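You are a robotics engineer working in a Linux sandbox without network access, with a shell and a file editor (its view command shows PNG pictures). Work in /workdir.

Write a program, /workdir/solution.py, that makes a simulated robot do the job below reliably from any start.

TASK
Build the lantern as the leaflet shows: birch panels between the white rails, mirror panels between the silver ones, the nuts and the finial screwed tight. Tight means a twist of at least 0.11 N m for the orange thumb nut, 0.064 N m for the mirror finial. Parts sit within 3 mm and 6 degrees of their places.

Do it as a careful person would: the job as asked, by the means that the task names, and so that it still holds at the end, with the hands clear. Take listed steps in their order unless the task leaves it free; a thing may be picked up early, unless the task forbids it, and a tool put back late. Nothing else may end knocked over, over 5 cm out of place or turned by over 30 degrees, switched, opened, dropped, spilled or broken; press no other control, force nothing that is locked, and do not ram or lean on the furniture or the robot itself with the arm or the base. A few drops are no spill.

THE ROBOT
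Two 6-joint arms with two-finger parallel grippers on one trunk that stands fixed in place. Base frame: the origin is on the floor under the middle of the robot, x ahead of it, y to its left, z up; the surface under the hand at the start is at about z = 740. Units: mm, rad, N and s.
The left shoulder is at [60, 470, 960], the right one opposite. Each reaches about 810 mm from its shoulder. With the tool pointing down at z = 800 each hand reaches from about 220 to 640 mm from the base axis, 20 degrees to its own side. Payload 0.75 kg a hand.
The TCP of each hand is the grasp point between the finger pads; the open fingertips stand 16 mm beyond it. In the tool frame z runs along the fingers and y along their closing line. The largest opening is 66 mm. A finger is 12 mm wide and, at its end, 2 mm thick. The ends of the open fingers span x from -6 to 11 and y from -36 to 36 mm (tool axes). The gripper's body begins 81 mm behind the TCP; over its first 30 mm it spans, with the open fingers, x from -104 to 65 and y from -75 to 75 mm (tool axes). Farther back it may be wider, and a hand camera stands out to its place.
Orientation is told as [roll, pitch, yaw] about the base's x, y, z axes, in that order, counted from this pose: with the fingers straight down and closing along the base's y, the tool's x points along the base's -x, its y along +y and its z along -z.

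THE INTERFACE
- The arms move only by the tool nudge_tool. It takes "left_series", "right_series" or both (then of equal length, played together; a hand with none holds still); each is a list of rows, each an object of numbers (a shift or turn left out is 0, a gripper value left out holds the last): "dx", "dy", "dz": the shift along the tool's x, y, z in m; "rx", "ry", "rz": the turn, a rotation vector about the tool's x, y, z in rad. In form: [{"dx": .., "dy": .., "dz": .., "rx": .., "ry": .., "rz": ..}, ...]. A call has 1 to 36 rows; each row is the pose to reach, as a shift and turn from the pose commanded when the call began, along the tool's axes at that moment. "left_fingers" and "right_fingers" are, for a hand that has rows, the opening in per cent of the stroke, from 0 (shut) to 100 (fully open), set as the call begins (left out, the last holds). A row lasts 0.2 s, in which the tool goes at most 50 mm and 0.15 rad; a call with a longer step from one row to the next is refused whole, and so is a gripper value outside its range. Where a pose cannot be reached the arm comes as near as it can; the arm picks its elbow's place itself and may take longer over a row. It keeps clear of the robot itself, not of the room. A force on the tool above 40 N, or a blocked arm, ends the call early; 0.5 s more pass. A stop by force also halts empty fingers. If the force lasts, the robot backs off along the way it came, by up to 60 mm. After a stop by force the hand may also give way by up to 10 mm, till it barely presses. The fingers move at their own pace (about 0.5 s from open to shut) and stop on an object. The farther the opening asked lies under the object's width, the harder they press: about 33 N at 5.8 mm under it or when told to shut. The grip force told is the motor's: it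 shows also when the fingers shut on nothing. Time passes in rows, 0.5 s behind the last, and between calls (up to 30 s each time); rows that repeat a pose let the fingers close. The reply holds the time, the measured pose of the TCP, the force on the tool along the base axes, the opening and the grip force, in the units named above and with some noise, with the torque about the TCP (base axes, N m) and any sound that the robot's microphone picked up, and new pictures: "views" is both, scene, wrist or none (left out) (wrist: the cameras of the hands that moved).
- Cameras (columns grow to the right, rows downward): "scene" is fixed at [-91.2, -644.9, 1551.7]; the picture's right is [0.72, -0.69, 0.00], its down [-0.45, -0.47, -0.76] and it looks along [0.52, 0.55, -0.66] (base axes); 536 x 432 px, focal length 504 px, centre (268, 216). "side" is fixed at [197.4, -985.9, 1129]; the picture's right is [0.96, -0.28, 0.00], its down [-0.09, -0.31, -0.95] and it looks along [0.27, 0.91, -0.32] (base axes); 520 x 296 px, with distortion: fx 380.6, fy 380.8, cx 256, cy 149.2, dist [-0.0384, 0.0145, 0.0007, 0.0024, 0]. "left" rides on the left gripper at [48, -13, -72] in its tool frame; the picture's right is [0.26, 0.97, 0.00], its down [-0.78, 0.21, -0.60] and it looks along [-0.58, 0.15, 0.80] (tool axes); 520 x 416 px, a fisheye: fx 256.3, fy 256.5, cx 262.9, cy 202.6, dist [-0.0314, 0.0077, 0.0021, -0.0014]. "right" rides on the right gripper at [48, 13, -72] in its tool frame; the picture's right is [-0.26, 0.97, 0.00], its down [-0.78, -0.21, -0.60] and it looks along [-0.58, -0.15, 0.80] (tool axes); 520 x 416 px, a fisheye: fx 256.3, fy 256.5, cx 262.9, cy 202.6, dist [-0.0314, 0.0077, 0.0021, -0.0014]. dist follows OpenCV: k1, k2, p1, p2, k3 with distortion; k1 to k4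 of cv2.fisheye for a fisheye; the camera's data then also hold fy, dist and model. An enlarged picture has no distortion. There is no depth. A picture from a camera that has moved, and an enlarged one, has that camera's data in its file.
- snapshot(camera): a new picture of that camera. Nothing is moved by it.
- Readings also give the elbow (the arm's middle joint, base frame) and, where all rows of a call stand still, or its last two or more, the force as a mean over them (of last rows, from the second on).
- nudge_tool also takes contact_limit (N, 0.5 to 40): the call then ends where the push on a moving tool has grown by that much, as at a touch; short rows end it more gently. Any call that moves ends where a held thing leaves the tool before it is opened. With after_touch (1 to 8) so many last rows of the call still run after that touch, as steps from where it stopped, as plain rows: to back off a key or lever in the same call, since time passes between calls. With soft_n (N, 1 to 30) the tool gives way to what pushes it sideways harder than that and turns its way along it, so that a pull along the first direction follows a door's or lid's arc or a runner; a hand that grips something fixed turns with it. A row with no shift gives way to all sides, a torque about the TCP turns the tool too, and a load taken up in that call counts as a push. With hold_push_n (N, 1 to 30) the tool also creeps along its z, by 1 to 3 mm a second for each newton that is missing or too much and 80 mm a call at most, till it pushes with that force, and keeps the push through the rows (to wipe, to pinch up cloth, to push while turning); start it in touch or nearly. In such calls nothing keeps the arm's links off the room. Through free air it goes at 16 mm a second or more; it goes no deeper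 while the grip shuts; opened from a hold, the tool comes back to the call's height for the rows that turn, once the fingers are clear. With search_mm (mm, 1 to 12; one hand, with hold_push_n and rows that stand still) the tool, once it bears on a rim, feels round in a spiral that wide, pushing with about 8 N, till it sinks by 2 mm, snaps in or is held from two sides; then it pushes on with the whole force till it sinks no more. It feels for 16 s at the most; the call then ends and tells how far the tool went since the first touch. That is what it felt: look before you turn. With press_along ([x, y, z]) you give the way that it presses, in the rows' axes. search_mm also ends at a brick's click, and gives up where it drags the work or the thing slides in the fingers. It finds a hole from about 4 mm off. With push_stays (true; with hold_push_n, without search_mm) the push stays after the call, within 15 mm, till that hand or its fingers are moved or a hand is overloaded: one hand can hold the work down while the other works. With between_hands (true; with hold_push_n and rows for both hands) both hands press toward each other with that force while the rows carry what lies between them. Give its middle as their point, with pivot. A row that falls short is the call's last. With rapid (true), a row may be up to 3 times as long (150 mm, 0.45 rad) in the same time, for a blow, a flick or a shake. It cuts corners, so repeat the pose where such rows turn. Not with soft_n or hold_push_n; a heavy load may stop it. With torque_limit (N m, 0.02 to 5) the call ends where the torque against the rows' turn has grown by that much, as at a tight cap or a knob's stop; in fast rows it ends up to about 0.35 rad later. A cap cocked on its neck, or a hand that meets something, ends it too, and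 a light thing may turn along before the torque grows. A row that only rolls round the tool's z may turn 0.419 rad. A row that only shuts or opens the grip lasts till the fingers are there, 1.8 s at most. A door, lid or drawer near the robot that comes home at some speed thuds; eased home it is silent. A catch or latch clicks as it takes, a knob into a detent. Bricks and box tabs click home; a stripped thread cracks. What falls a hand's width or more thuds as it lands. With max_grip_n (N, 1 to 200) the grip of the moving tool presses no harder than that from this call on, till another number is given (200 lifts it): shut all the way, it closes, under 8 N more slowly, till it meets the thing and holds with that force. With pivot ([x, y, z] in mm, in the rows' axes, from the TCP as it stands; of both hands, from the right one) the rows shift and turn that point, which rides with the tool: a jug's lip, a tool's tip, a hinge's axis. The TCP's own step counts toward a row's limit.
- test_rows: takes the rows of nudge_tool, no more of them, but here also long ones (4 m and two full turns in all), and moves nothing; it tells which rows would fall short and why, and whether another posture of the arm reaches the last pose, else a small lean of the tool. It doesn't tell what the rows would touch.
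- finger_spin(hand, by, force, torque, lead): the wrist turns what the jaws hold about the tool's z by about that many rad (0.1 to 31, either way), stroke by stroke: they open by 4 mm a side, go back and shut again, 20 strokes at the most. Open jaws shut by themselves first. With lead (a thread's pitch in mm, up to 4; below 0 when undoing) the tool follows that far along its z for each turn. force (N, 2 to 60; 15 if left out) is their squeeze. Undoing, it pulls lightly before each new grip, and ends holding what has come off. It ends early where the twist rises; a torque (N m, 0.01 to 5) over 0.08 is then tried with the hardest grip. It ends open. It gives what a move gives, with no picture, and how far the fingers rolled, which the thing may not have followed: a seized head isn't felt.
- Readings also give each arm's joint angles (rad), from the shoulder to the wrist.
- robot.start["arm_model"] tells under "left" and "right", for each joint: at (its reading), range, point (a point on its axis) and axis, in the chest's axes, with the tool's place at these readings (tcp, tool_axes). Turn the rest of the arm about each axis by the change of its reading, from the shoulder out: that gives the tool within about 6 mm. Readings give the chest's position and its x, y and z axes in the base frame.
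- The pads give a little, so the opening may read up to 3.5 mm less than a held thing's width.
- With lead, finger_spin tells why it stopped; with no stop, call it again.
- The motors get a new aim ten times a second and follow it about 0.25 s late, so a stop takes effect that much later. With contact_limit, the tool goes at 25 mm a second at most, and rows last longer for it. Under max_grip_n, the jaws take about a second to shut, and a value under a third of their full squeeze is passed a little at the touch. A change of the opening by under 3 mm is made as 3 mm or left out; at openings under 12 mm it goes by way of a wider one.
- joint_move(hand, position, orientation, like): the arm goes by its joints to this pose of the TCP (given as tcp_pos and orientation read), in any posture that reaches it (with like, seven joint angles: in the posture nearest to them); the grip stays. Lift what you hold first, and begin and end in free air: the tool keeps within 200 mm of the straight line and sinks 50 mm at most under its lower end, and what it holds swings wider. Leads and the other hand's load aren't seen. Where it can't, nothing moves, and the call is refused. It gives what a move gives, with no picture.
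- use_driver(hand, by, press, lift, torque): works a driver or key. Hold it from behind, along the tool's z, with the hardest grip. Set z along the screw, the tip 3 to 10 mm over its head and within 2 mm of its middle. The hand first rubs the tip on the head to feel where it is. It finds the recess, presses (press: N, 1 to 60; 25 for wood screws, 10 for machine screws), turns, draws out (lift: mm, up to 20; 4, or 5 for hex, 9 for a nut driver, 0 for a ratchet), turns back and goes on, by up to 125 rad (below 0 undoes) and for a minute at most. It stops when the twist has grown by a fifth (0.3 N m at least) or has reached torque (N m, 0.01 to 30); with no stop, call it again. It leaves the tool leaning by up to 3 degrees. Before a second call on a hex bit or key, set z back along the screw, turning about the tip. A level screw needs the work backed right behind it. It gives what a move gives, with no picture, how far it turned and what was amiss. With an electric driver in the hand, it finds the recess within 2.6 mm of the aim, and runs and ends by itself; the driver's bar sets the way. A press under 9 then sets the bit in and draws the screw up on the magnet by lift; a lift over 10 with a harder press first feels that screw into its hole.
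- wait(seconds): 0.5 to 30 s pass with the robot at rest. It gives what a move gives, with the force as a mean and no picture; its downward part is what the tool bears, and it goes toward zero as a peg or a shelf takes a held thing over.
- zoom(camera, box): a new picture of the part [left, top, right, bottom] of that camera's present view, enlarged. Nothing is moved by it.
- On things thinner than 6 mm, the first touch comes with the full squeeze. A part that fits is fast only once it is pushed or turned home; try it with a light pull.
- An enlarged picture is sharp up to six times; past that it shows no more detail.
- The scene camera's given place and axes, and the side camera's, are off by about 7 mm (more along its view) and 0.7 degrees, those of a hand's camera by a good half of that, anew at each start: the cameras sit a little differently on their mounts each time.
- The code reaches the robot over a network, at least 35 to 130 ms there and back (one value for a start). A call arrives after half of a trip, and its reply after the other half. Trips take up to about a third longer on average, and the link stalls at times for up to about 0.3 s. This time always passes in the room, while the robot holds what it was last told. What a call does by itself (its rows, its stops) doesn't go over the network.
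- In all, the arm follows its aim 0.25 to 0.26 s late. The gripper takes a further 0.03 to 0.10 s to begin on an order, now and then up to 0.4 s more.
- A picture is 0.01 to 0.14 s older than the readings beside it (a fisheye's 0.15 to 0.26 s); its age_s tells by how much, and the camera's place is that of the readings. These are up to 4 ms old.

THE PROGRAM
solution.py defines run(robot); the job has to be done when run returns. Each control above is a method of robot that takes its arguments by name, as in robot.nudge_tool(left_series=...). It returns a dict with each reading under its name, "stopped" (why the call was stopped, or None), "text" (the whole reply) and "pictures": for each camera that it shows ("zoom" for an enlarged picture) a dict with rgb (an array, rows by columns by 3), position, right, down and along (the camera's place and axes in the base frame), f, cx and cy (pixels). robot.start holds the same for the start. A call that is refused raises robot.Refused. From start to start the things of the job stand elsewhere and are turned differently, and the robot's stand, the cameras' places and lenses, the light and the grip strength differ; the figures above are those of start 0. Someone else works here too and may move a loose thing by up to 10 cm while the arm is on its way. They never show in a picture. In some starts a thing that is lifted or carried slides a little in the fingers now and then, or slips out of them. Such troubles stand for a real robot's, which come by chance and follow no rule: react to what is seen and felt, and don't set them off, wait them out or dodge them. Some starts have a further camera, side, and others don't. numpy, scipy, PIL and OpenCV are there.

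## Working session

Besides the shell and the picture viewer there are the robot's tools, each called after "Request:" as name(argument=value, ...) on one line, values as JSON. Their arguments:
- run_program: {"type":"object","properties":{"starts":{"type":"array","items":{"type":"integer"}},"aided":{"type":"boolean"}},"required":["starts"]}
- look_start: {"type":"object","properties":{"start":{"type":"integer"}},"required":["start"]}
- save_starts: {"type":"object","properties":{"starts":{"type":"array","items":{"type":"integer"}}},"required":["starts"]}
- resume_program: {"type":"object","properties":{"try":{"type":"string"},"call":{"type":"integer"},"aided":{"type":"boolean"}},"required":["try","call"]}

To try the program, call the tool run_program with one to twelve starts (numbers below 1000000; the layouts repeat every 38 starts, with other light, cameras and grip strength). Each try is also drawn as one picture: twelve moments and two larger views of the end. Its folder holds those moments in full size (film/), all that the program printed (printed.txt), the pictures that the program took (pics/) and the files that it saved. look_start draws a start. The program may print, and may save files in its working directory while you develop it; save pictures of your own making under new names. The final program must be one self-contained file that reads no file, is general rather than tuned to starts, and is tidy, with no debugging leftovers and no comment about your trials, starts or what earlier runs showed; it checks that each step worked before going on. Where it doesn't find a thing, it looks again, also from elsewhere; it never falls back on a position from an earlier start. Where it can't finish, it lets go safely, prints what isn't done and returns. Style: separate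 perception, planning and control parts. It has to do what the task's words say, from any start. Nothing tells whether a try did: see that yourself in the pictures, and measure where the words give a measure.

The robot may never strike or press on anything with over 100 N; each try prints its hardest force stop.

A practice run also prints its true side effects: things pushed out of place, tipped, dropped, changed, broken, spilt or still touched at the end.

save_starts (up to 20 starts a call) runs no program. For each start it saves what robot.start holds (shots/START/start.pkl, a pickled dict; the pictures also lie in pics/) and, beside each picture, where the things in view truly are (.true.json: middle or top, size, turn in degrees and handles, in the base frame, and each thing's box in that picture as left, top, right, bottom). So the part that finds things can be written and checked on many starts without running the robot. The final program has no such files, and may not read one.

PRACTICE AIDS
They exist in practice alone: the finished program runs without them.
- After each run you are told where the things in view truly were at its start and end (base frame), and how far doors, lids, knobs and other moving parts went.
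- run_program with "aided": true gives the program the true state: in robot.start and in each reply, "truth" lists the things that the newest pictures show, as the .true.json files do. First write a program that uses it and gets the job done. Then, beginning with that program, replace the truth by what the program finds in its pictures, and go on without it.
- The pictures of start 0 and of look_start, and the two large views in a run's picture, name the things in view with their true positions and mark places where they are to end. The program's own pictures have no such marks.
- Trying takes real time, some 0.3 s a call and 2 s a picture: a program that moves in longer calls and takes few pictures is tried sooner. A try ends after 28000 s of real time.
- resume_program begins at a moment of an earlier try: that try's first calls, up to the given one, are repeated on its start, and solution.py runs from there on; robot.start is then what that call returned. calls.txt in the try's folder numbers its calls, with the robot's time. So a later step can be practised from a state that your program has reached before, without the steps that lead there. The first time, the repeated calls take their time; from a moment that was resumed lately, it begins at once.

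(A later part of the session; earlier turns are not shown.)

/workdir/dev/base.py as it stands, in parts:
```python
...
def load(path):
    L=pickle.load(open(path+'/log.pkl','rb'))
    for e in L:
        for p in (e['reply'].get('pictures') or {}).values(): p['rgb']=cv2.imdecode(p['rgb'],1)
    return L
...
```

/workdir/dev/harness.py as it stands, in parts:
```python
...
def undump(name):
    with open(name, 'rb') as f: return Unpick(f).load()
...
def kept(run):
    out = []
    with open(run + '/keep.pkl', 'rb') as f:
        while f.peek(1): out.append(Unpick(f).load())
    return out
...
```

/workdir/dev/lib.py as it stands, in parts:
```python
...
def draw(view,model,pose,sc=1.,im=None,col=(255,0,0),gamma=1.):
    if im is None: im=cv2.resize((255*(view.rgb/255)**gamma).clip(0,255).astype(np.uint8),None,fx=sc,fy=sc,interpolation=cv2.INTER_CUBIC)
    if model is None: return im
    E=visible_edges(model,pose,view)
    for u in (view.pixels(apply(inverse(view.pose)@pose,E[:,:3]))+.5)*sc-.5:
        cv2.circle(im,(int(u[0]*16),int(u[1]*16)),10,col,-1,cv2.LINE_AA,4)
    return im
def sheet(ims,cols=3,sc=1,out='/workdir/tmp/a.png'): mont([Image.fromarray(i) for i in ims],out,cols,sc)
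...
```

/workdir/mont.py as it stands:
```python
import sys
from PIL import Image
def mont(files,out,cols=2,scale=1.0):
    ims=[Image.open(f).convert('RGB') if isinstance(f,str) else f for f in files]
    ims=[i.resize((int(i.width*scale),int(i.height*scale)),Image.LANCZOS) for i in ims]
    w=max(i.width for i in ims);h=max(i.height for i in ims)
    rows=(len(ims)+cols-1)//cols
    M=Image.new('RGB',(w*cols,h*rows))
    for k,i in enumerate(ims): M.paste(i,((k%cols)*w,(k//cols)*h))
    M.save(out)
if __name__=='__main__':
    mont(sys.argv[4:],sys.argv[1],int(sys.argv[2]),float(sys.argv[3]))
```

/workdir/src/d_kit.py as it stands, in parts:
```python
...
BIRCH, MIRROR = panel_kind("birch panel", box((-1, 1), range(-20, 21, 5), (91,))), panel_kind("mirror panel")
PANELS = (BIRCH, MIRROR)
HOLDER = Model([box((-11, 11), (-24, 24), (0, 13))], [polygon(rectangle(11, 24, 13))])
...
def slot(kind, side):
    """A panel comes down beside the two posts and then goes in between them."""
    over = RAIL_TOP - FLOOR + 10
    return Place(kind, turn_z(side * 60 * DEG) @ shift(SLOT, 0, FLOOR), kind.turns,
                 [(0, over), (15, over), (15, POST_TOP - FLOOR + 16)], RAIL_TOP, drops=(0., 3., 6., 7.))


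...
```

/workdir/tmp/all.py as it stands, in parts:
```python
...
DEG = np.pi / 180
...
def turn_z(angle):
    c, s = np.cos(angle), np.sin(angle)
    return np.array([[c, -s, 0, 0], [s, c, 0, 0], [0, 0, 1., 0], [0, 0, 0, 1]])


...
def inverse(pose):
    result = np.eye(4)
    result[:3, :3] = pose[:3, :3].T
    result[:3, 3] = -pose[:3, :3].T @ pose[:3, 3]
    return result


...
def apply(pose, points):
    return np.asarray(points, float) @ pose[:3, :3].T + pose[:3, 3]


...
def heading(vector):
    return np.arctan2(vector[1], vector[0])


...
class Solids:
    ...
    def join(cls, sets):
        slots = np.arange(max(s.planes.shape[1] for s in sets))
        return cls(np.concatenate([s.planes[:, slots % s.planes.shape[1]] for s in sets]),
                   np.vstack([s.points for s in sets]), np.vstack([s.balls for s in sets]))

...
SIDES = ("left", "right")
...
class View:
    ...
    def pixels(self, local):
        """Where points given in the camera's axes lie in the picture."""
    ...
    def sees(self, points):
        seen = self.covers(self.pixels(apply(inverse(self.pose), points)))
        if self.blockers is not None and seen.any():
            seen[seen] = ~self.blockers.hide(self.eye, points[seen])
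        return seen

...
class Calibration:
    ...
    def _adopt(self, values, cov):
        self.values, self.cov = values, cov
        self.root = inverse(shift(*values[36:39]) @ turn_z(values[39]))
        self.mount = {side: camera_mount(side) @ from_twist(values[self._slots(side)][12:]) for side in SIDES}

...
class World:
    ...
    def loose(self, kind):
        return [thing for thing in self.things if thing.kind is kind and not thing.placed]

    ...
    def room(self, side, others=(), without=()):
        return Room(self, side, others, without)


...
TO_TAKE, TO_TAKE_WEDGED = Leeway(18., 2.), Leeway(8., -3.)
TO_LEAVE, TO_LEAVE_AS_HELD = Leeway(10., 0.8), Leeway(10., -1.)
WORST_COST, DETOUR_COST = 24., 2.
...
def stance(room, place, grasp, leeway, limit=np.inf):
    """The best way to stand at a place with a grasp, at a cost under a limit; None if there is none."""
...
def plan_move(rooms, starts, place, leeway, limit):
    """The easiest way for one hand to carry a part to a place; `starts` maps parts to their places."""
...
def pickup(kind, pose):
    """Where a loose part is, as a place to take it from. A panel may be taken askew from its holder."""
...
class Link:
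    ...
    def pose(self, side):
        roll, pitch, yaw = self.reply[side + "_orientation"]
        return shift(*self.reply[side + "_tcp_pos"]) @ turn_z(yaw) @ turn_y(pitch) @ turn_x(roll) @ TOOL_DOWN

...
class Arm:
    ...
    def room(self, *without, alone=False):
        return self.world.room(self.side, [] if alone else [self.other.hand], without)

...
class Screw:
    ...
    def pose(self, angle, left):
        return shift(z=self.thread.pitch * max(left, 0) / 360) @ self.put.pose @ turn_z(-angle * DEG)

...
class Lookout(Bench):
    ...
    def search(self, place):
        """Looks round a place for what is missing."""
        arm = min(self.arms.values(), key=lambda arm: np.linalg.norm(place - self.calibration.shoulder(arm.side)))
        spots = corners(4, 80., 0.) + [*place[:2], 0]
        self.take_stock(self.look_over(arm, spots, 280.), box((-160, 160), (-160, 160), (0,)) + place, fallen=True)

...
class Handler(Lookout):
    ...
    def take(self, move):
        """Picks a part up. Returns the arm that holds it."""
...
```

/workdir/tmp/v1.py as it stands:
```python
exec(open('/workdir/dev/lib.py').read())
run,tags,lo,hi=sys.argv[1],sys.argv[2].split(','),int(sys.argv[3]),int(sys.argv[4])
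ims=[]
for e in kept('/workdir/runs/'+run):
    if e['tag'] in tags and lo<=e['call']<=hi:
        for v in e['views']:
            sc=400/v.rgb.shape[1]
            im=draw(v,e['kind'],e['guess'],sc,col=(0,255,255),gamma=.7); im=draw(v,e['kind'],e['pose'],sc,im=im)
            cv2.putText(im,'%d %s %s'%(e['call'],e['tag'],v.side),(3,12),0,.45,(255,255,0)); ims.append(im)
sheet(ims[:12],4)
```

```bash
cd /workdir && F='aim|travel|found|cand |anchor|watch|lower|stroke|back '; grep -vE "$F" runs/019_start129/log.txt | awk '$1>=455 && $1<=500' | cut -c1-200; for d in runs/018_* runs/019_start1*; do echo "$d: $(grep -E 'PLAN.*False' $d/log.txt | awk '{printf "%s:%s-%s(%s,%s) ", $1,$4,$(NF-8),$(NF-7),$(NF-6)}' | cut -c1-300)"; done; grep -h "left the tool" runs/01[3-9]*/log.txt | cut -c1-100; python3 -c "
import json;print(json.load(open('tmp/layouts.json')))" | cut -c1-900
```

```text
 455  650.2 placed mirror panel 0.85 125 [ 0.19  0.74  0.08  0.19 -0.01 -0.12] [0.4  0.38 0.17]
 455  650.2 CHECKPOINT mirror panel cpu 60.83 wall 1778.60
 455  650.2 PLAN mirror panel left 1.05 20.00 True [56.4  0.  15.8] 0.00
 457  652.9 seen mirror panel 0.85 0.67 96 [ 0.43  0.81 -1.33 -0.11 -0.07  0.64]
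 464  661.0 gripped 4.00 [-0.1  -0.34  1.36  0.69  0.63  0.49] 21.80
 471  675.3 held mirror panel 0.77 111 [ 0.88  0.33 -2.09] [-0.15 -0.6   0.09] [0.32 0.45 0.37]
 476  681.1 PECK mirror panel (0, 0) [ 0.59  2.6  -6.41] [ 1.86 -0.8  -0.38]
 480  683.1 held mirror panel 0.79 29 [ 3.02  0.7  -3.4 ] [ 1.58 -1.33  0.9 ] [0.95 1.35 0.51]
 487  689.6 placed mirror panel 0.72 106 [-0.02 -0.66 -0.23  1.11  0.22  0.56] [0.45 0.57 0.16]
 487  689.6 CHECKPOINT mirror panel cpu 62.99 wall 1930.11
 487  689.6 PLAN mirror panel right 5.89 65.00 False [-34.2 135.2   0. ] 0.00
 489  713.2 seen mirror panel 0.90 0.88 105 [ 0.75  0.28  0.83  0.74 -0.18 -0.05]
 498  723.2 gripped 44.90 [ 0.82 -0.98  0.09  0.07 -0.32 -0.38] 21.90
runs/018_start117: 
runs/018_start119: 63:candle-right(3.47,10.00) 
runs/018_start127: 391:mirror-left(1.63,20.00) 
runs/018_start132: 285:birch-left(15.79,20.00) 352:birch-left(4.17,20.00) 405:birch-4.36(20.00,False) 463:birch-left(7.83,55.00) 542:mirror-4.22(20.00,False) 
runs/018_start382: 
runs/018_start384: 63:candle-right(2.72,40.00) 78:candle-right(2.04,30.00) 
runs/018_start386: 
runs/018_start390: 
runs/018_start47: 518:mirror-left(1.25,10.00) 532:mirror-left(1.24,10.00) 
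runs/018_start52: 278:birch-3.35(10.00,False) 310:birch-left(3.32,20.00) 358:birch-left(1.16,20.00) 410:birch-left(4.16,55.00) 437:birch-left(4.16,55.00) 457:birch-left(4.18,55.00) 471:birch-left(4.18,55.00) 498:birch-left(4.31,55.00) 518:birch-left(4.33,55.00) 545:birch-left(4.30,55.00) 567:birch-left(4.30,55.00) 58
runs/019_start115: 77:candle-2.00(20.00,False) 
runs/019_start117: 844:finial-right(1.14,10.00) 
runs/019_start119: 63:candle-right(3.48,10.00) 415:mirror-left(4.93,20.00) 654:nut-right(2.66,10.00) 858:finial-right(4.29,20.00) 
runs/019_start120: 391:mirror-left(1.92,20.00) 
runs/019_start121: 545:nut-right(1.80,10.00) 731:finial-right(1.32,10.00) 
runs/019_start122: 262:birch-1.68(10.00,False) 314:birch-1.03(10.00,False) 347:birch-left(2.28,40.00) 397:birch-right(5.24,65.00) 
runs/019_start125: 359:mirror-left(4.27,10.00) 575:nut-right(1.81,10.00) 780:finial-right(2.39,10.00) 
runs/019_start128: 272:birch-left(3.79,10.00) 323:birch-1.16(10.00,False) 353:birch-left(2.91,40.00) 402:birch-right(8.18,65.00) 438:birch-right(3.98,55.00) 485:mirror-1.28(10.00,False) 542:mirror-right(16.89,20.00) 
runs/019_start129: 63:candle-right(1.12,10.00) 373:mirror-left(2.60,10.00) 404:mirror-left(2.87,10.00) 487:mirror-right(5.89,65.00) 523:mirror-left(3.90,55.00) 636:mirror-right(4.34,55.00) 682:mirror-right(4.34,55.00) 728:mirror-right(4.34,55.00) 776:mirror-right(4.33,55.00) 
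 745  894.9 TEXT nudge_tool stopped in row 15 (right hand): the held thing left the tool; the comman
 556  669.3 TEXT nudge_tool stopped in row 1 (left hand): the held thing left the tool; the commande
 138  336.7 TEXT nudge_tool stopped in row 19 (right hand): the held thing left the tool; the comman
 639 1080.0 TEXT nudge_tool stopped in row 15 (right hand): the held thing left the tool; the comman
  89  158.4 TEXT nudge_tool stopped in row 5 (left hand): the held thing left the tool; the commande
{'0': [[0, 0], {'battery candle': [[299.0, -51.0, 45.0]], 'silver post': [[315.0, 135.0, -90.0], [315.0, 215.0, -90.0], [315.0, 295.0, -90.0], [375.0, 175.0, -90.0], [375.0, 255.0, -90.0], [375.0, 335.0, -90.0]], 'birch panel': [[470.0, 145.0, -90.0], [470.0, 235.0, -90.0], [470.0, 325.0, -90.0]], 'mirror panel': [[555.0, 185.0, -90.0], [555.0, 275.0, -90.0], [555.0, 365.0, -90.0]], 'top frame': [[461.0, -408.0, 102.0]], 'lantern roof': [[504.0, -227.0, -132.0]], 'orange thumb nut': [[315.0, -255.0, -90.0]]}], '1': [[0, -50], {'battery candle': [[574.0, -39.0, -161.0]], 'silver post': [[315.0, 85.0, -90.0], [315.0, 165.0, -90.0], [315.0, 245.0, -90.0], [375.0, 125.0, -90.0], [375.0, 205.0, -90.0], [375.0, 285.0, -90.0]], 'birch panel': [[470.0, 95.0, -90.0], [470.0, 185.0, -90.0], [470.0, 275.0, -90.0]], 'mirror panel': [[555.0, 135.0, -90.0], [555.0, 225.0, -90.0], [555.0, 315.0, -90.0]
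```

```bash
cd /workdir && python3 tmp/v1.py 019_start122 held,placed,seen 360 400 >/dev/null
```

```text
(no output)
```

View /workdir/tmp/a.png

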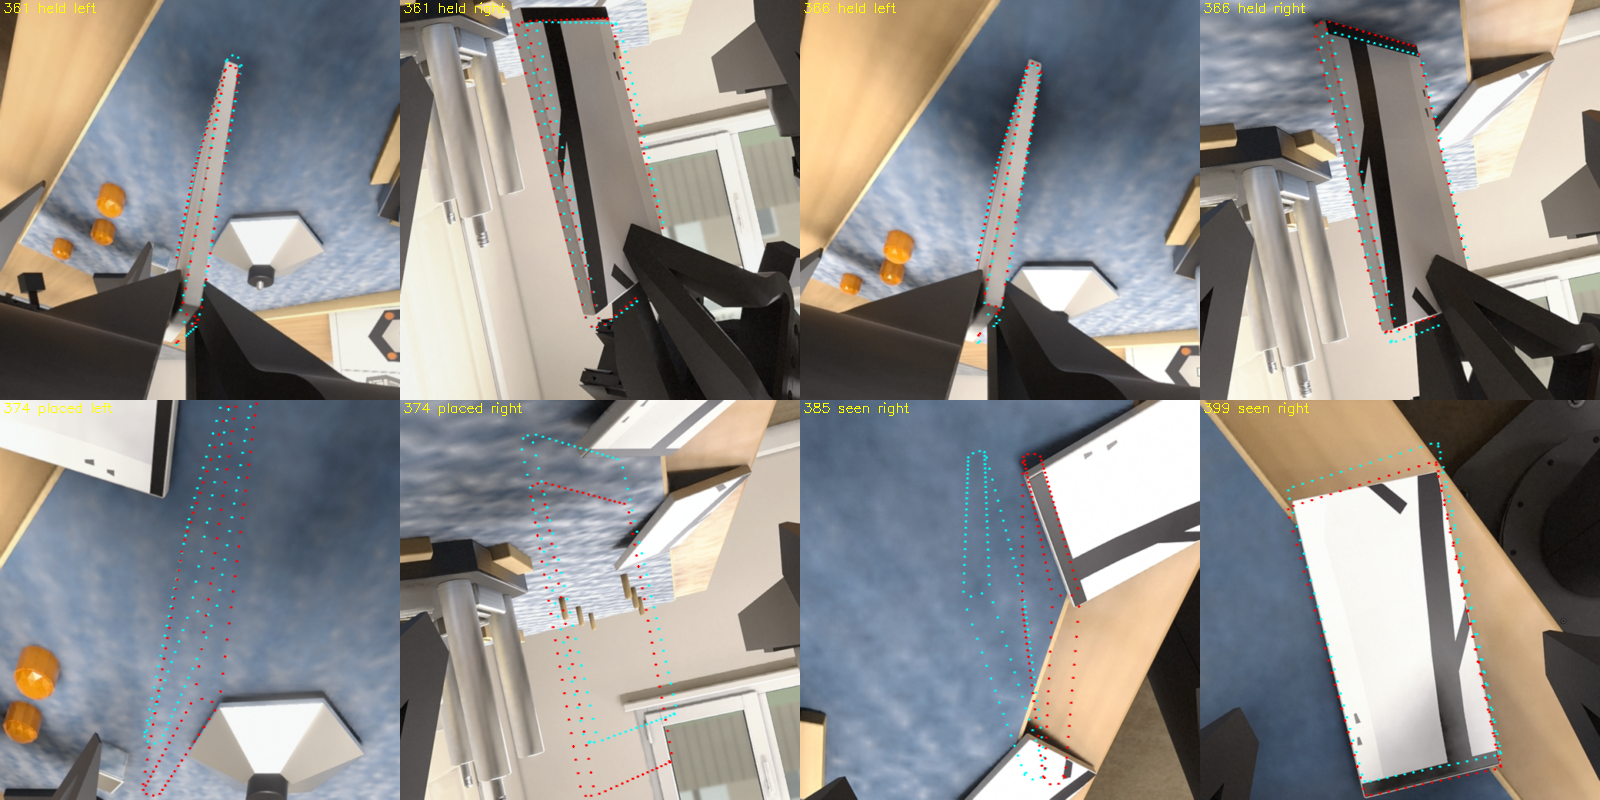

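```bash
cd /workdir && cat > tmp/s3.py <<'E'
import glob,re,sys
for d in sorted(glob.glob('/workdir/runs/018_*')+glob.glob('/workdir/runs/019_start1*')):
    L=open(d+'/log.txt').read().split('\n')
    for i,l in enumerate(L):
        if 'PLAN' in l and 'False' in l and 'panel' in l:
            out=[]
            for m in L[i+1:]:
                if 'CHECKPOINT' in m: break
                if ' lower ' in m: low=m
                if 'TROUBLE' in m: out.append('T')
                if ' placed ' in m: out.append(' '.join(low.split()[4:])[:75]+' || '+' '.join(m.split()[5:7]))
            if out and out!=['T']: print(d[-8:], ' '.join(l.split()[:1]+l.split()[3:8]), re.search(r'\[.*\]',l).group(), out)
E
python3 tmp/s3.py | cut -c1-220
```

```text
start127 391 mirror panel left 1.63 20.00 [-37.06 134.45   0.  ] ['[-0.92 -0.09 -0.15] [-0.05 0.08 -0.03] [0.7, -0.2, 10.1] || 0.79 241']
start132 285 birch panel left 15.79 20.00 [-67.22 117.07   0.  ] ['[ 0.12 -0.03 -2.05] [-0.03 -0.07 -0.05] [0.6, 0.1, 4.4] || 0.71 240']
start132 352 birch panel left 4.17 20.00 [-66.97 117.22   0.  ] ['[-1.78 -0.64 -2. ] [ 0.23 0.02 -0.13] [1.1, -0.7, 3.1] || 0.72 240']
start132 405 birch panel left 4.36 20.00 [ 24.17 169.31   0.  ] ['[-0.43 -0.34 -1.39] [ 0.01 -0.23 0.18] [0.3, -1.8, 4.3] || 0.12 240']
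start132 463 birch panel left 7.83 55.00 [-157.88   65.75    0.  ] ['[-1.03 0.2 -1.55] [ 0.13 -0.08 -0.35] [-3.7, 8.3, 4.5] || 0.75 226']
start132 542 mirror panel left 4.22 20.00 [ 24.43 169.27   0.  ] ['[ 1.1 -0.39 -1.15] [ 0.08 -0.08 -0.18] [-0.6, -0.6, 2.9] || 0.84 240']
_start47 532 mirror panel left 1.24 10.00 [-99.04  98.19   0.  ] ['[-2.11 0.83 -1.09] [ 0.11 -0.3 -0.1 ] [-1.2, -1.2, 9.2] || 0.74 241']
_start52 278 birch panel left 3.35 10.00 [ -5.13 151.98   0.  ] ['[ 0.45 -0.99 -1.05] [ 0.14 0.22 -0.02] [-0.3, 0.7, 7.4] || 0.18 240']
_start52 310 birch panel left 3.32 20.00 [-66.17 117.67   0.  ] ['[-0.67 0.02 -0.93] [-0.13 0.08 -0.06] [-0.9, 0.6, 5.0] || 0.72 240']
_start52 358 birch panel left 1.16 20.00 [-65.91 117.82   0.  ] ['[-1.57 -0.02 -1.43] [-0.17 -0.2 -0.07] [6.2, -12.2, -2.1] || 0.71 241']
start119 415 mirror panel left 4.93 20.00 [-98.73  98.5    0.  ] ['[-0.44 -0.82 -1.87] [ 0.15 0.06 -0.17] [0.0, 0.5, 4.8] || 0.85 241']
start120 391 mirror panel left 1.92 20.00 [-37.97 134.19   0.  ] ['[-1.87 -1.26 -1.37] [ 0.22 -0.28 -0. ] [-0.9, -1.9, 8.3] || 0.86 243']
start122 262 birch panel left 1.68 10.00 [ -8.05 151.86   0.  ] ['[-1.26 -0.74 -1.53] [ 0.07 -0.27 0.25] [-0.3, -1.2, 8.0] || 0.79 242']
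start122 314 birch panel left 1.03 10.00 [ -7.8  151.87   0.  ] ['[-0.03 -0.76 -1.61] [ 0.13 -0.21 0.26] [-0.3, -1.2, 7.8] || 0.26 244']
start122 347 birch panel left 2.28 40.00 [-158.86   63.34    0.  ] ['[-0.79 -2.68 0.2 ] [-0.46 0.03 0.21] [5.6, -15.4, -2.6] || 0.13 215']
start125 359 mirror panel left 4.27 10.00 [-127.88   82.3     0.  ] ['[-0.29 -1.18 -0.63] [ 0.38 0.05 -0.11] [-0.2, -0.3, 6.3] || 0.83 242']
start128 272 birch panel left 3.79 10.00 [-34.27 135.19   0.  ] ['[-0.51 -0.02 -1.18] [-0.06 0.1 -0.09] [0.6, -2.2, 6.6] || 0.71 240']
start128 323 birch panel left 1.16 10.00 [ -3.72 152.02   0.  ] ['[-0.21 0. -0.77] [-0.14 -0. 0.21] [-0.7, -1.0, 6.3] || 0.29 243']
start128 353 birch panel left 2.91 40.00 [-140.21   36.96    0.  ] ['[-0.29 0.47 -1.31] [ 0.01 -0.12 -0.04] [0.0, -0.1, 3.9] || 0.70 226']
start128 402 birch panel right 8.18 65.00 [-140.14   37.23    0.  ] ['[0.38 0.13 1.49] [-0.04 -0.01 -0.26] [-7.1, -9.2, 11.0] || 0.54 130']
start128 438 birch panel right 3.98 55.00 [-34.25 135.19   0.  ] ['[1.17 1.44 1.6 ] [0.23 0.13 0.2 ] [-5.2, -12.7, 7.8] || 0.70 240']
start128 485 mirror panel left 1.28 10.00 [ -4.25 152.01   0.  ] ['[-2.14 0.55 -0.6 ] [ 0. -0.14 -0.24] [0.2, -1.3, 8.0] || 0.77 241']
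start128 542 mirror panel right 16.89 20.00 [-33.51 135.38   0.  ] ['[ 0.35 1.04 -1.08] [0.05 0.15 0.22] [-0.6, -1.0, 6.9] || 0.79 240']
start129 373 mirror panel left 2.60 10.00 [-94.62 102.46   0.  ] ['[-0.35 -1.53 -1.25] [ 0.22 -0.16 0.21] [-2.9, 4.5, 3.4] || 0.23 243']
start129 404 mirror panel left 2.87 10.00 [-32.91 135.52   0.  ] ['[-1.96 -1.44 2.01] [ 0.21 -0.2 0.06] [-1.7, 0.1, 11.2] || 0.85 242']
start129 487 mirror panel right 5.89 65.00 [-34.2 135.2   0. ] ['[ 0.79 -0.48 -0.54] [0.2 0.01 0.11] [-2.8, -12.4, 7.0] || 0.26 197']
```

```bash
cd /workdir && ls runs/019_start128/cp* | tr '\n' ' ' | sed 's/runs.019_start128.//g'; python3 -c "
import json;L=json.load(open('tmp/layouts.json'));print(sorted({tuple(v[0]) for v in L.values()}))"; cat > tmp/p1.py <<'E'
exec(open('/workdir/dev/lib.py').read())
b=undump('/workdir/runs/019_start128/cp0272.pkl'); W=b.world; C=W.calibration
print(C.values[36:40], [(t.kind.name,t.placed) for t in W.things if t.placed].__len__())
base=C.values.copy()
def layout(o):
    v=base.copy(); v[36:38]+=np.array(o)-[50,-50]; v[:6]=0; v[18:24]=0; C._adopt(v,C.cov)
names={}
for k in range(6):
    d=inverse(C.root)[:3,:3]@apply(turn_z(k*60*DEG),(1,0,0)); names[k]=int(round(heading(d)/DEG/60))%6*60
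white=[k for k in range(6) if names[k]%120==0]
for o in [(-50,-50),(-50,50),(0,-50),(0,0),(0,50),(0,100),(0,150),(50,-50),(50,0),(50,50),(50,100),(100,-50),(100,0),(100,50),(100,100),(50,150)]:
    layout(o); rooms={s:W.room(s) for s in SIDES}; row=[]
    for k in sorted(range(6),key=lambda k:(names[k]%120,names[k])):
        kind=BIRCH if k in white else MIRROR; s=slot(kind,k)
        starts={t:pickup(kind,t.pose) for t in W.loose(kind)}
        d=plan_move(list(rooms.values()),starts,s,TO_TAKE,WORST_COST)
        free=[min([g.cost+st.cost for g in kind.grasps[:60] if (st:=stance(rooms[side],s,g,TO_LEAVE,8))],default=99) for side in SIDES]
        row.append('%3d:%s%4.1f (%4.1f %4.1f)'%(names[k],d.take.side[0] if d else '-',d.cost if d else 99,*free))
    print('%-11s'%str(o),' '.join(row),flush=True)
E
time python3 tmp/p1.py
```

```text
cp0000.pkl cp0063.pkl cp0094.pkl cp0123.pkl cp0149.pkl cp0181.pkl cp0212.pkl cp0242.pkl cp0272.pkl cp0296.pkl cp0323.pkl cp0353.pkl cp0376.pkl cp0402.pkl cp0424.pkl cp0438.pkl cp0460.pkl cp0485.pkl cp0511.pkl cp0542.pkl cp0564.pkl cp0589.pkl cp0621.pkl cp0656.pkl cp0684.pkl cp0754.pkl cp0830.pkl cp0899.pkl cp0922.pkl [(-50, 50), (0, -50), (0, 0), (0, 50), (0, 100), (0, 150), (50, -50), (50, 0), (50, 50), (50, 100), (100, 0), (100, 50)]Traceback (most recent call last):
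  File "/workdir/tmp/p1.py", line 3, in <module>
    print(C.values[36:40], [(t.kind.name,t.placed) for t in W.things if t.placed].__len__())
                             ^^^^^^^^^^^
AttributeError: 'Model' object has no attribute 'name'

real	0m1.126s
user	0m1.228s
sys	0m0.071s
```

```bash
cd /workdir && sed -i 's/^print(C.values.*/print(C.values[36:40])/' tmp/p1.py && time python3 tmp/p1.py
```

```text
[493.55 -63.79 750.44   1.07]
(-50, -50)    0:l 3.2 ( 3.0  0.4) 120:l 1.7 ( 1.6  0.3) 240:l 2.8 ( 2.5  0.5)  60:l 1.1 ( 0.9  1.7) 180:l 0.8 ( 0.6  0.3) 300:r12.9 (99.0  0.2)
(-50, 50)     0:l 0.8 ( 0.6  2.6) 120:l 0.6 ( 0.5  1.8) 240:l 0.7 ( 0.5  0.7)  60:l 0.4 ( 0.3 99.0) 180:l 0.4 ( 0.3  0.7) 300:-99.0 (99.0  0.5)
(0, -50)      0:l 5.3 ( 6.4  1.3) 120:r 8.0 (99.0  0.6) 240:l 3.7 ( 3.4  0.5)  60:l 2.2 ( 2.0  8.1) 180:l 1.7 ( 1.5  0.3) 300:-99.0 (99.0  0.2)
(0, 0)        0:l 3.2 ( 3.0  2.7) 120:l 1.1 ( 0.9  1.1) 240:l 2.0 ( 1.7  0.5)  60:l 1.0 ( 0.8 99.0) 180:l 0.8 ( 0.6  0.3) 300:-99.0 (99.0  0.5)
(0, 50)       0:l 1.7 ( 1.5  4.4) 120:l 0.6 ( 0.5  2.5) 240:l 1.0 ( 0.8  1.6)  60:l 0.4 ( 0.2 99.0) 180:l 0.5 ( 0.3  1.0) 300:-99.0 (99.0  0.9)
(0, 100)      0:l 0.9 ( 0.7  7.4) 120:l 0.6 ( 0.5  5.0) 240:l 0.4 ( 0.3 99.0)  60:l 0.4 ( 0.2 99.0) 180:l 0.5 ( 0.3  2.5) 300:l 3.5 ( 3.2  2.2)
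(0, 150)      0:l 0.5 ( 0.4 99.0) 120:l 0.6 ( 0.5 99.0) 240:l 0.4 ( 0.3 99.0)  60:l 0.3 ( 0.2 99.0) 180:l 0.5 ( 0.4  4.3) 300:l 1.0 ( 0.8  4.0)
(50, -50)     0:l11.3 (99.0  3.1) 120:-99.0 (99.0  0.7) 240:l 5.2 ( 6.0  0.4)  60:l 3.2 ( 3.0 99.0) 180:l 2.7 ( 2.4  0.4) 300:-99.0 (99.0  0.4)
(50, 0)       0:l 5.7 ( 6.8  4.9) 120:l 2.5 ( 2.3  2.0) 240:l 2.9 ( 2.7  1.2)  60:l 2.0 ( 1.8 99.0) 180:l 1.4 ( 1.2  0.9) 300:-99.0 (99.0  0.9)
(50, 50)      0:l 4.2 ( 3.9 99.0) 120:l 0.8 ( 0.7  3.7) 240:l 1.7 ( 1.5  7.5)  60:l 0.9 ( 0.7 99.0) 180:l 0.8 ( 0.6  2.2) 300:-99.0 (99.0  2.0)
(50, 100)     0:l 2.2 ( 2.0 99.0) 120:l 0.6 ( 0.4  6.9) 240:l 1.0 ( 0.8 99.0)  60:l 0.6 ( 0.4 99.0) 180:l 0.5 ( 0.4  4.0) 300:-99.0 (99.0  3.5)
(100, -50)    0:-99.0 (99.0  7.7) 120:-99.0 (99.0  1.8) 240:l 7.2 (99.0  1.3)  60:l 5.6 ( 4.6 99.0) 180:l 5.3 ( 4.3  1.0) 300:-99.0 (99.0  1.2)
(100, 0)      0:-99.0 (99.0 99.0) 120:-99.0 (99.0  3.2) 240:l 4.0 ( 3.7  3.0)  60:l 4.0 ( 3.0 99.0) 180:l 3.4 ( 2.4  2.1) 300:-99.0 (99.0  2.1)
(100, 50)     0:l 8.7 (99.0 99.0) 120:l 2.1 ( 1.9  6.3) 240:l 2.5 ( 2.3 99.0)  60:l 3.0 ( 1.9 99.0) 180:l 2.3 ( 1.2  4.0) 300:-99.0 (99.0  3.4)
(100, 100)    0:l 5.3 ( 5.0 99.0) 120:l 0.9 ( 0.8 99.0) 240:l 1.7 ( 1.4 99.0)  60:l 2.1 ( 1.0 99.0) 180:l 1.8 ( 0.7  6.9) 300:-99.0 (99.0  6.5)
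(50, 150)     0:l 1.2 ( 1.0 99.0) 120:l 0.6 ( 0.4 99.0) 240:l 0.4 ( 0.2 99.0)  60:l 0.3 ( 0.2 99.0) 180:l 0.5 ( 0.4  6.9) 300:l 2.2 ( 2.0  6.7)
real	2m27.205s
user	2m45.410s
sys	0m0.107s
```

```bash
cd /workdir && F='aim|travel|cand |anchor|watch|lower|stroke|back |CHECKPOINT'; grep -vE "$F" runs/019_start392/log.txt | awk '$1>=130' | cut -c1-150 | head -70; for s in 47 52; do grep -E "PLAN|held|no move" runs/019_start$s/log.txt | cut -c1-110 | uniq -f2| head -24; done; grep -l "left the tool" runs/01[3-9]*/log.txt; grep -h -A1 "left the tool" runs/01[3-9]*/log.txt | grep TROUBLE
```

```text
 130  210.0 gripped 23.80 [-0.15 -1.56 -0.23 -0.92  0.6  -0.29] 33.10
 132  217.9 TEXT nudge_tool None right hand out of reach, approached as far as the arm can: row 25 (row 25: joint 4, 6 at its end (1 is at the shoulde
 133  217.9 TROUBLE the robot refused joint_move: it found no way there; nothing moved
 142  229.0 held finial 0.86 88 [ 0.76 -0.26 -0.86] [-0.92 -1.1  -0.01] [0.52 0.37 0.51]
 151  238.8 placed finial 0.78 160 [ 0.49  0.47  1.15 -0.53  0.21  0.09] [0.47 0.39 0.51]
 151  238.8 TROUBLE no move
 155  244.2 TROUBLE no move
 159  247.4 TROUBLE no move
 163  250.6 TROUBLE no move
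 167  253.8 TROUBLE no move
 167  253.8 HOPELESS no move
 167  253.8 PLAN nut right 1.48 [-363.44  -55.7     0.  ] 1.00
 170  261.3 seen nut 0.73 0.64 67 [-0.65  0.13  0.37  0.14  0.15  6.29]
 175  267.8 gripped 19.50 [-0.4   0.3  -1.17  0.51 -1.05 -0.04] 33.00
 179  280.9 DROPPED nut [ 59.95 110.43 117.11] 0.99
 180  281.9 TEXT nudge_tool None heard: thud
 181  282.9 TROUBLE the nut slipped out of the fingers
 194  298.4 found nut 1.41 [  3.27 109.48   0.  ] 1.00 1 13.60
 194  298.4 found nut 1.19 [  3.86 109.76   3.67] 1.00 0 -3.77
 194  298.4 found nut 1.11 [  4.1  108.41 -10.  ] 1.00 0 -7.35
 194  298.4 found nut 1.10 [ 2.93 99.14 10.75] 0.00 0 -2.01
 194  298.4 found nut 0.95 [  3.31 107.04  13.59] -0.02 0 -7.02
 194  298.4 found nut 0.88 [15.52 49.31 23.17] -0.04 0 -2.14
 194  298.4 found nut 0.86 [  3.83 111.58   6.77] 1.00 0 -6.79
 194  298.4 found nut 0.70 [40.26 51.55 16.25] 1.00 0 -1.64
 194  298.4 found nut 0.58 [ -8.77 261.7  -10.  ] 1.00 0 -7.61
 194  298.4 missing {}
 194  298.4 PLAN nut right 0.55 [-158.45   65.21   -0.02] 1.00
 197  305.9 seen nut 0.85 0.82 67 [-0.45  0.11  0.24  0.03  0.05  0.47]
 204  313.7 gripped 19.10 [ 0.18 -0.79  0.64 -0.42  1.04 -0.33] 33.50
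 210  321.4 held nut 0.80 60 [ 0.94  0.05 -0.34] [ 0.27 -0.44 -0.  ] [0.54 0.39 0.52]
 219  331.5 placed nut 0.81 122 [ 0.06 -0.63 -0.16  0.44  0.28  0.01] [0.49 0.39 0.52]
 219  331.5 PLAN finial right 0.57 [-153.26  -12.21   -0.02] 1.00
 221  334.8 seen finial 0.90 0.72 80 [-0.07  0.06  1.5  -0.1   0.08 -0.03]
 226  341.4 gripped 23.80 [ 0.24 -0.75  0.35 -0.38  0.72  0.25] 33.00
 228  346.0 DROPPED finial [-147.71  -14.39  117.35] 0.94
 229  347.0 TEXT nudge_tool None heard: thud
 230  348.0 TROUBLE the finial slipped out of the fingers
 243  364.0 found finial 1.65 [-100.88  -24.41    0.  ] 1.00 1 13.81
 243  364.0 found finial 1.46 [-101.52  -24.32    2.73] 1.00 0 -2.87
 243  364.0 found finial 1.18 [-102.34  -23.11    4.66] 1.00 0 -4.88
 243  364.0 found finial 0.95 [-98.58 -26.22 -10.  ] 1.00 0 -10.00
 243  364.0 found finial 0.75 [-44.76   2.52  14.77] 1.00 0 -0.45
 243  364.0 found finial 0.63 [-305.12   78.74  -10.  ] 1.00 0 2.88
 243  364.0 missing {}
 243  364.0 PLAN finial right 0.57 [-100.88  -24.41    0.  ] 1.00
 245  368.1 seen finial 0.84 0.67 80 [ 0.38 -0.35 -0.85  0.11 -0.15 -1.29]
 251  375.7 gripped 23.80 [-0.86 -0.03 -1.34 -0.12  0.57 -0.04] 33.00
 257  384.6 held finial 0.94 102 [-0.18  0.43 -0.47] [-0.24 -1.53  0.14] [0.45 0.38 0.46]
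 266  394.0 placed finial 0.82 160 [ 0.49 -1.59 -1.65  2.24 -1.58  0.01] [0.47 0.41 0.51]
 266  394.0 TROUBLE no move
 270  400.2 TROUBLE no move
 274  403.4 TROUBLE no move
 278  406.6 TROUBLE no move
 282  409.8 TROUBLE no move
 282  409.8 HOPELESS no move
 282  409.8 PLAN nut right 0.55 [-157.79   64.84   -0.03] 1.00
  File "solution.py", line 2606, in run
    try: main(robot)
         ~~~~^^^^^^^
  File "solution.py", line 2672, in main
    elif START >= 380: topple_test(robot)
                       ~~~~~~~~~~~^^^^^^^
  File "solution.py", line 2665, in topple_test
    try: b.persist(step, 5, seat(kind, shift(z=500), 500))
         ~~~~~~~~~^^^^^^^^^^^^^^^^^^^^^^^^^^^^^^^^^^^^^^^^
  File "solution.py", line 2452, in persist
    if step():
       ~~~~^^
  File "solution.py", line 2656, in step
  63   99.9 PLAN nut right 0.41 [-264.29  -28.1     0.  ] 1.00
  78  143.3 held nut 0.76 71 [ 0.72 -0.2  -0.82] [ 0.25  0.64 -0.  ] [0.5  0.39 0.53]
  87  153.4 TROUBLE no move
  99  165.2 HOPELESS no move
  99  165.2 PLAN finial right 0.55 [-279.54  -95.09    0.  ] 1.00
 115  200.0 held finial 0.75 101 [-0.63 -0.23 -1.04] [-0.22  2.72  0.28] [0.66 0.36 0.52]
 124  210.2 PLAN candle right 0.41 [-177.04  -39.98    0.  ] 1.00
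 142  242.4 held candle 0.74 136 [-0.04  0.03 -0.58] [-0.2  -0.62 -0.02] [0.38 0.44 0.53]
 151  252.5 PLAN nut right 0.25 [-98.09  97.66   0.  ] 1.00
 169  280.8 held nut 0.70 70 [-0.74 -1.14 -1.58] [-0.15  0.74 -0.  ] [0.56 0.4  0.54]
 187  305.8 TROUBLE no move
 199  318.5 HOPELESS no move
 199  318.5 PLAN nut right 0.36 [-67.28 116.4    0.  ] 1.00
 217  351.3 held nut 0.71 68 [-0.17  0.65 -0.57] [ 0.28  0.61 -0.  ] [0.56 0.4  0.54]
 226  362.0 TROUBLE no move
 238  375.8 HOPELESS no move
 238  375.8 PLAN finial right 0.28 [-156.56   63.19   -0.16] 1.00
 255  402.8 held finial 0.79 92 [-2.2  -0.45 -3.2 ] [-0.29  0.43 -0.57] [0.59 0.38 0.52]
 264  412.9 PLAN candle right 0.49 [ -5.92 152.33  -0.16] 1.00
 280  440.0 held candle 0.66 131 [-0.06  0.13 -0.09] [ 0.22 -0.39 -0.01] [0.43 0.37 0.43]
 289  450.7 PLAN nut left 0.54 [-67.47 117.09   0.  ] 1.00
 305  478.4 held nut 0.78 73 [ 0.99  0.35 -1.74] [-0.47  1.4   0.  ] [0.51 0.39 0.53]
 314  489.2 TROUBLE no move
  63   99.2 PLAN nut right 0.36 [-270.82  -11.7     0.  ] 1.00
  79  142.6 held nut 0.81 69 [-0.54  0.1  -1.95] [ 1.17  0.33 -0.  ] [0.49 0.42 0.55]
  88  152.8 TROUBLE no move
 100  166.0 HOPELESS no move
 100  166.0 PLAN finial right 0.82 [-272.95  -64.24    0.  ] 1.00
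 115  193.6 held finial 0.89 100 [ 0.13 -0.42 -1.71] [-0.48 -1.33 -0.24] [0.51 0.38 0.47]
 124  204.0 PLAN candle right 0.19 [-204.26  -48.23    0.  ] 1.00
 139  229.2 held candle 0.79 127 [-0.98  0.18 -0.9 ] [-0.28 -0.83  0.  ] [0.44 0.35 0.43]
 148  238.8 PLAN nut left 0.81 [ -6.4  151.68   0.  ] 1.00
 164  266.4 held nut 0.84 58 [-0.78 -0.79  1.23] [ 0.24 -1.29  0.  ] [0.5  0.47 0.53]
 173  276.9 TROUBLE no move
 185  290.4 HOPELESS no move
 185  290.4 PLAN nut left 0.81 [ -6.14 153.24   0.  ] 1.00
 200  310.0 held nut 0.81 64 [-1.05 -1.09 -0.41] [ 0.49 -0.57 -0.  ] [0.48 0.42 0.54]
 209  319.6 TROUBLE no move
 221  332.2 HOPELESS no move
 221  332.2 PLAN finial right 0.54 [-66.94 117.85   0.  ] 1.00
 237  363.0 held finial 0.93 92 [ 0.22 -0.76 -1.1 ] [ 0.34 -1.   -0.31] [0.5  0.38 0.47]
 246  373.7 PLAN candle right 0.19 [-158.4    65.35    0.  ] 1.00
 261  399.2 held candle 0.78 127 [-0.14  0.12 -0.61] [ 0.02 -1.25 -0.  ] [0.43 0.35 0.42]
 270  409.3 PLAN nut left 0.81 [ -6.69 152.73   0.  ] 1.00
 286  437.2 held nut 0.87 67 [ 0.54  0.69 -1.29] [-0.1  -0.08  0.  ] [0.46 0.4  0.53]
 295  447.2 TROUBLE no move
runs/013_start47/log.txt
runs/013_start52/log.txt
runs/015_start38/log.txt
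runs/018_start47/log.txt
runs/019_start115/log.txt
 745  894.9 TROUBLE the frame slipped out of the fingers
 556  669.3 TROUBLE the birch panel slipped out of the fingers
 639 1080.0 TROUBLE the frame slipped out of the fingers
  89  158.4 TROUBLE the candle slipped out of the fingers
```

```bash
cd /workdir && python3 - <<'E'
exec(open('/workdir/dev/lib.py').read())
K=kept('/workdir/runs/019_start129')
ims=[]
e=[e for e in K if e['tag']=='stock' and e['call']>590][0]
H=[t for t in e['things'] if t.kind is HOLDER]
for t in H[:4]:
    v=min((v for v in e['views'] if v.sees(t.skin).mean()>.9),key=lambda v:np.linalg.norm(v.eye-t.pose[:3,3]))
    u=v.pixels(apply(inverse(v.pose),t.pose[:3,3]+[0,0,6])).astype(int)
    im=draw(v,HOLDER,t.pose,5)
    ims.append(im[max(0,u[1]*5-200):u[1]*5+200,max(0,u[0]*5-200):u[0]*5+200])
for e in K:
    if e['tag']=='seen' and e['kind'] in PANELS and len(ims)<8:
        v=e['views'][0]; ims.append(draw(v,HOLDER,e['pose'],400/v.rgb.shape[1]))
sheet(ims,4)
E
```

```text
(no output)
```

View /workdir/tmp/a.png

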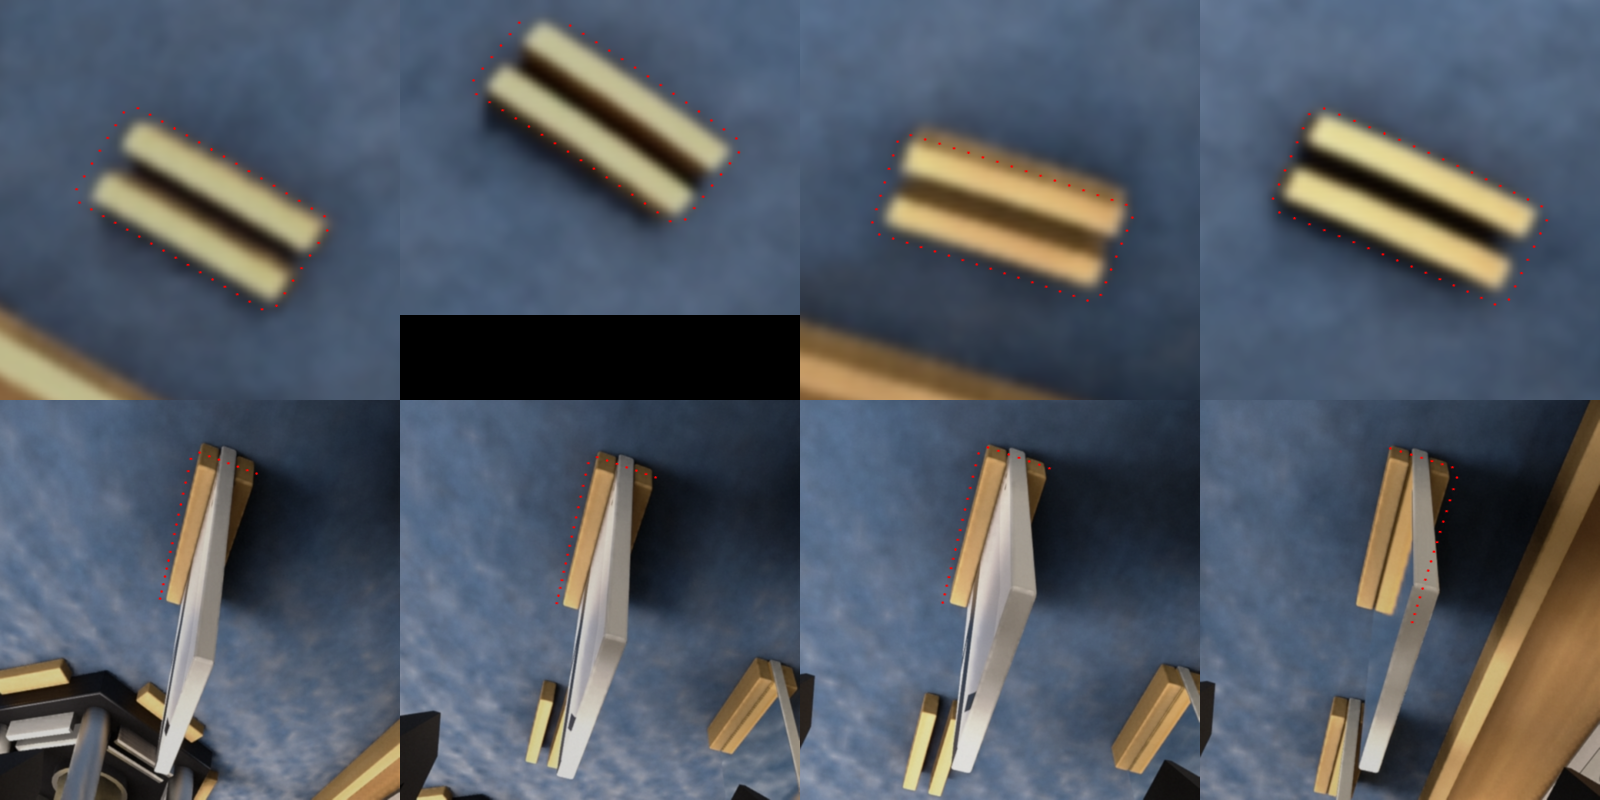

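```bash
cd /workdir && cat > tmp/s4.py <<'E'
import glob,re,sys,numpy as np
for d in sorted(glob.glob('/workdir/runs/018_*')+glob.glob('/workdir/runs/019_start*')):
    L=open(d+'/log.txt').read().split('\n'); out=[]; first=False
    for l in L:
        if ' gripped ' in l: first=True
        if 'left the tool' in l: out.append('OUT')
        m=re.search(r' held (\w+).*?\[(.*?)\] \[(.*?)\]',l)
        if m:
            v=np.array(m.group(2).split(),float); r=np.array(m.group(3).split(),float)
            big=np.linalg.norm(v)>4.5 or np.abs(r[:2]).max()>4
            if first or big: out.append(('' if first else '+')+m.group(1)[0]+('(%.0f,%.0f|%.0f)'%(np.hypot(*v[:2]),v[2],np.abs(r[:2]).max()) if big else ''))
            first=False
    print(d[-12:],' '.join(out))
E
python3 tmp/s4.py; grep -vE "aim|anchor|watch" runs/013_start52/log.txt | awk '$1>=535 && $1<=557' | cut -c1-160; grep -E "travel|gripped|TEXT" runs/019_start115/log.txt | awk '$1>=85 && $1<=90' | cut -c1-100
```

```text
018_start117 c p p p p p +p(15,4|11) p b b b(2,-12|1) m +m(3,-4|2) m
018_start119 c
018_start127 c p p p p p p b b b m m m m f n n n r f
018_start132 c p p(4,-1|3) p p(3,-7|1) p p b b(6,0|1) b b b b b m m m m f n n n r f
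018_start382 c p p p p p p
018_start384 c c p p p p p
018_start386 
018_start390 c p p p p p
/018_start47 c p p p +p(6,0|5) p p p +p(6,0|4) b b b(3,-13|3) m m(2,-12|2) m m(0,-11|1) OUT f n n n r f
/018_start52 c p p p p(1,-5|2) p p b b b b +b(1,-5|1) b
019_start115 OUT
019_start117 c p p p p p p b b b b m m m f n(0,-5|5) n n r f f(1,0|5)
019_start119 c c p p p p p p b b b m m m m f n n n n r f f
019_start120 c p p p p p p b b b m m m m f n n n r f
019_start121 c p p p p p p b b b m m m f n n n n r f f
019_start122 c p p p p p p b b b b
019_start125 c p p p p p p b b b m m(4,2|2) m m f n n n n r f f(1,-5|1)
019_start128 c p p p p p p b b b b b b b b m m m m m m f n n n r f
019_start129 c c p p p p(2,-12|0) p(0,-8|1) p b b b m(0,-6|0) m m m +m(3,-3|2) m
019_start392 c n f n f
/019_start47 n f c n n f c n
/019_start52 n f c n n f c n
 538  654.4 held birch panel 2 0.22 78 [-0.84 -2.71  0.33] [ 0.41 -0.43 -0.44] [0.37 0.74 0.3 ]
 539  654.4 held birch panel 1 0.58 53 [-3.11  0.26  0.05] [-0.39 -1.95  0.02] [0.27 1.44 0.63]
 547  663.0 PECK birch panel (1, 0) [ 1.84 -4.93 10.74] [ 0.42  0.84 -0.08]
 552  664.6 held birch panel 2 0.33 96 [-0.54 -3.37  0.56] [ 1.12 -0.7  -1.09] [0.31 0.48 0.26]
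 553  664.6 held birch panel 1 0.49 53 [-3.95  4.05  0.45] [-1.92 -2.6   0.16] [0.2  1.79 0.43]
 553  664.6 held birch panel 1 0.54 41 [-3.34 -5.5  -6.82] [ 1.75 -2.85 -0.93] [0.21 1.66 0.61]
 556  669.3 TEXT nudge_tool stopped in row 1 (left hand): the held thing left the tool; the commanded pose is now the measured one stopped in row 1 (left hand):
 556  669.3 TROUBLE the birch panel slipped out of the fingers
  87  152.3 gripped 42.10 [ 0.67 -0.31  0.42 -0.02  0.67  0.29] 32.80
  89  158.4 TEXT nudge_tool stopped in row 5 (left hand): the held thing left the tool; the commande
```

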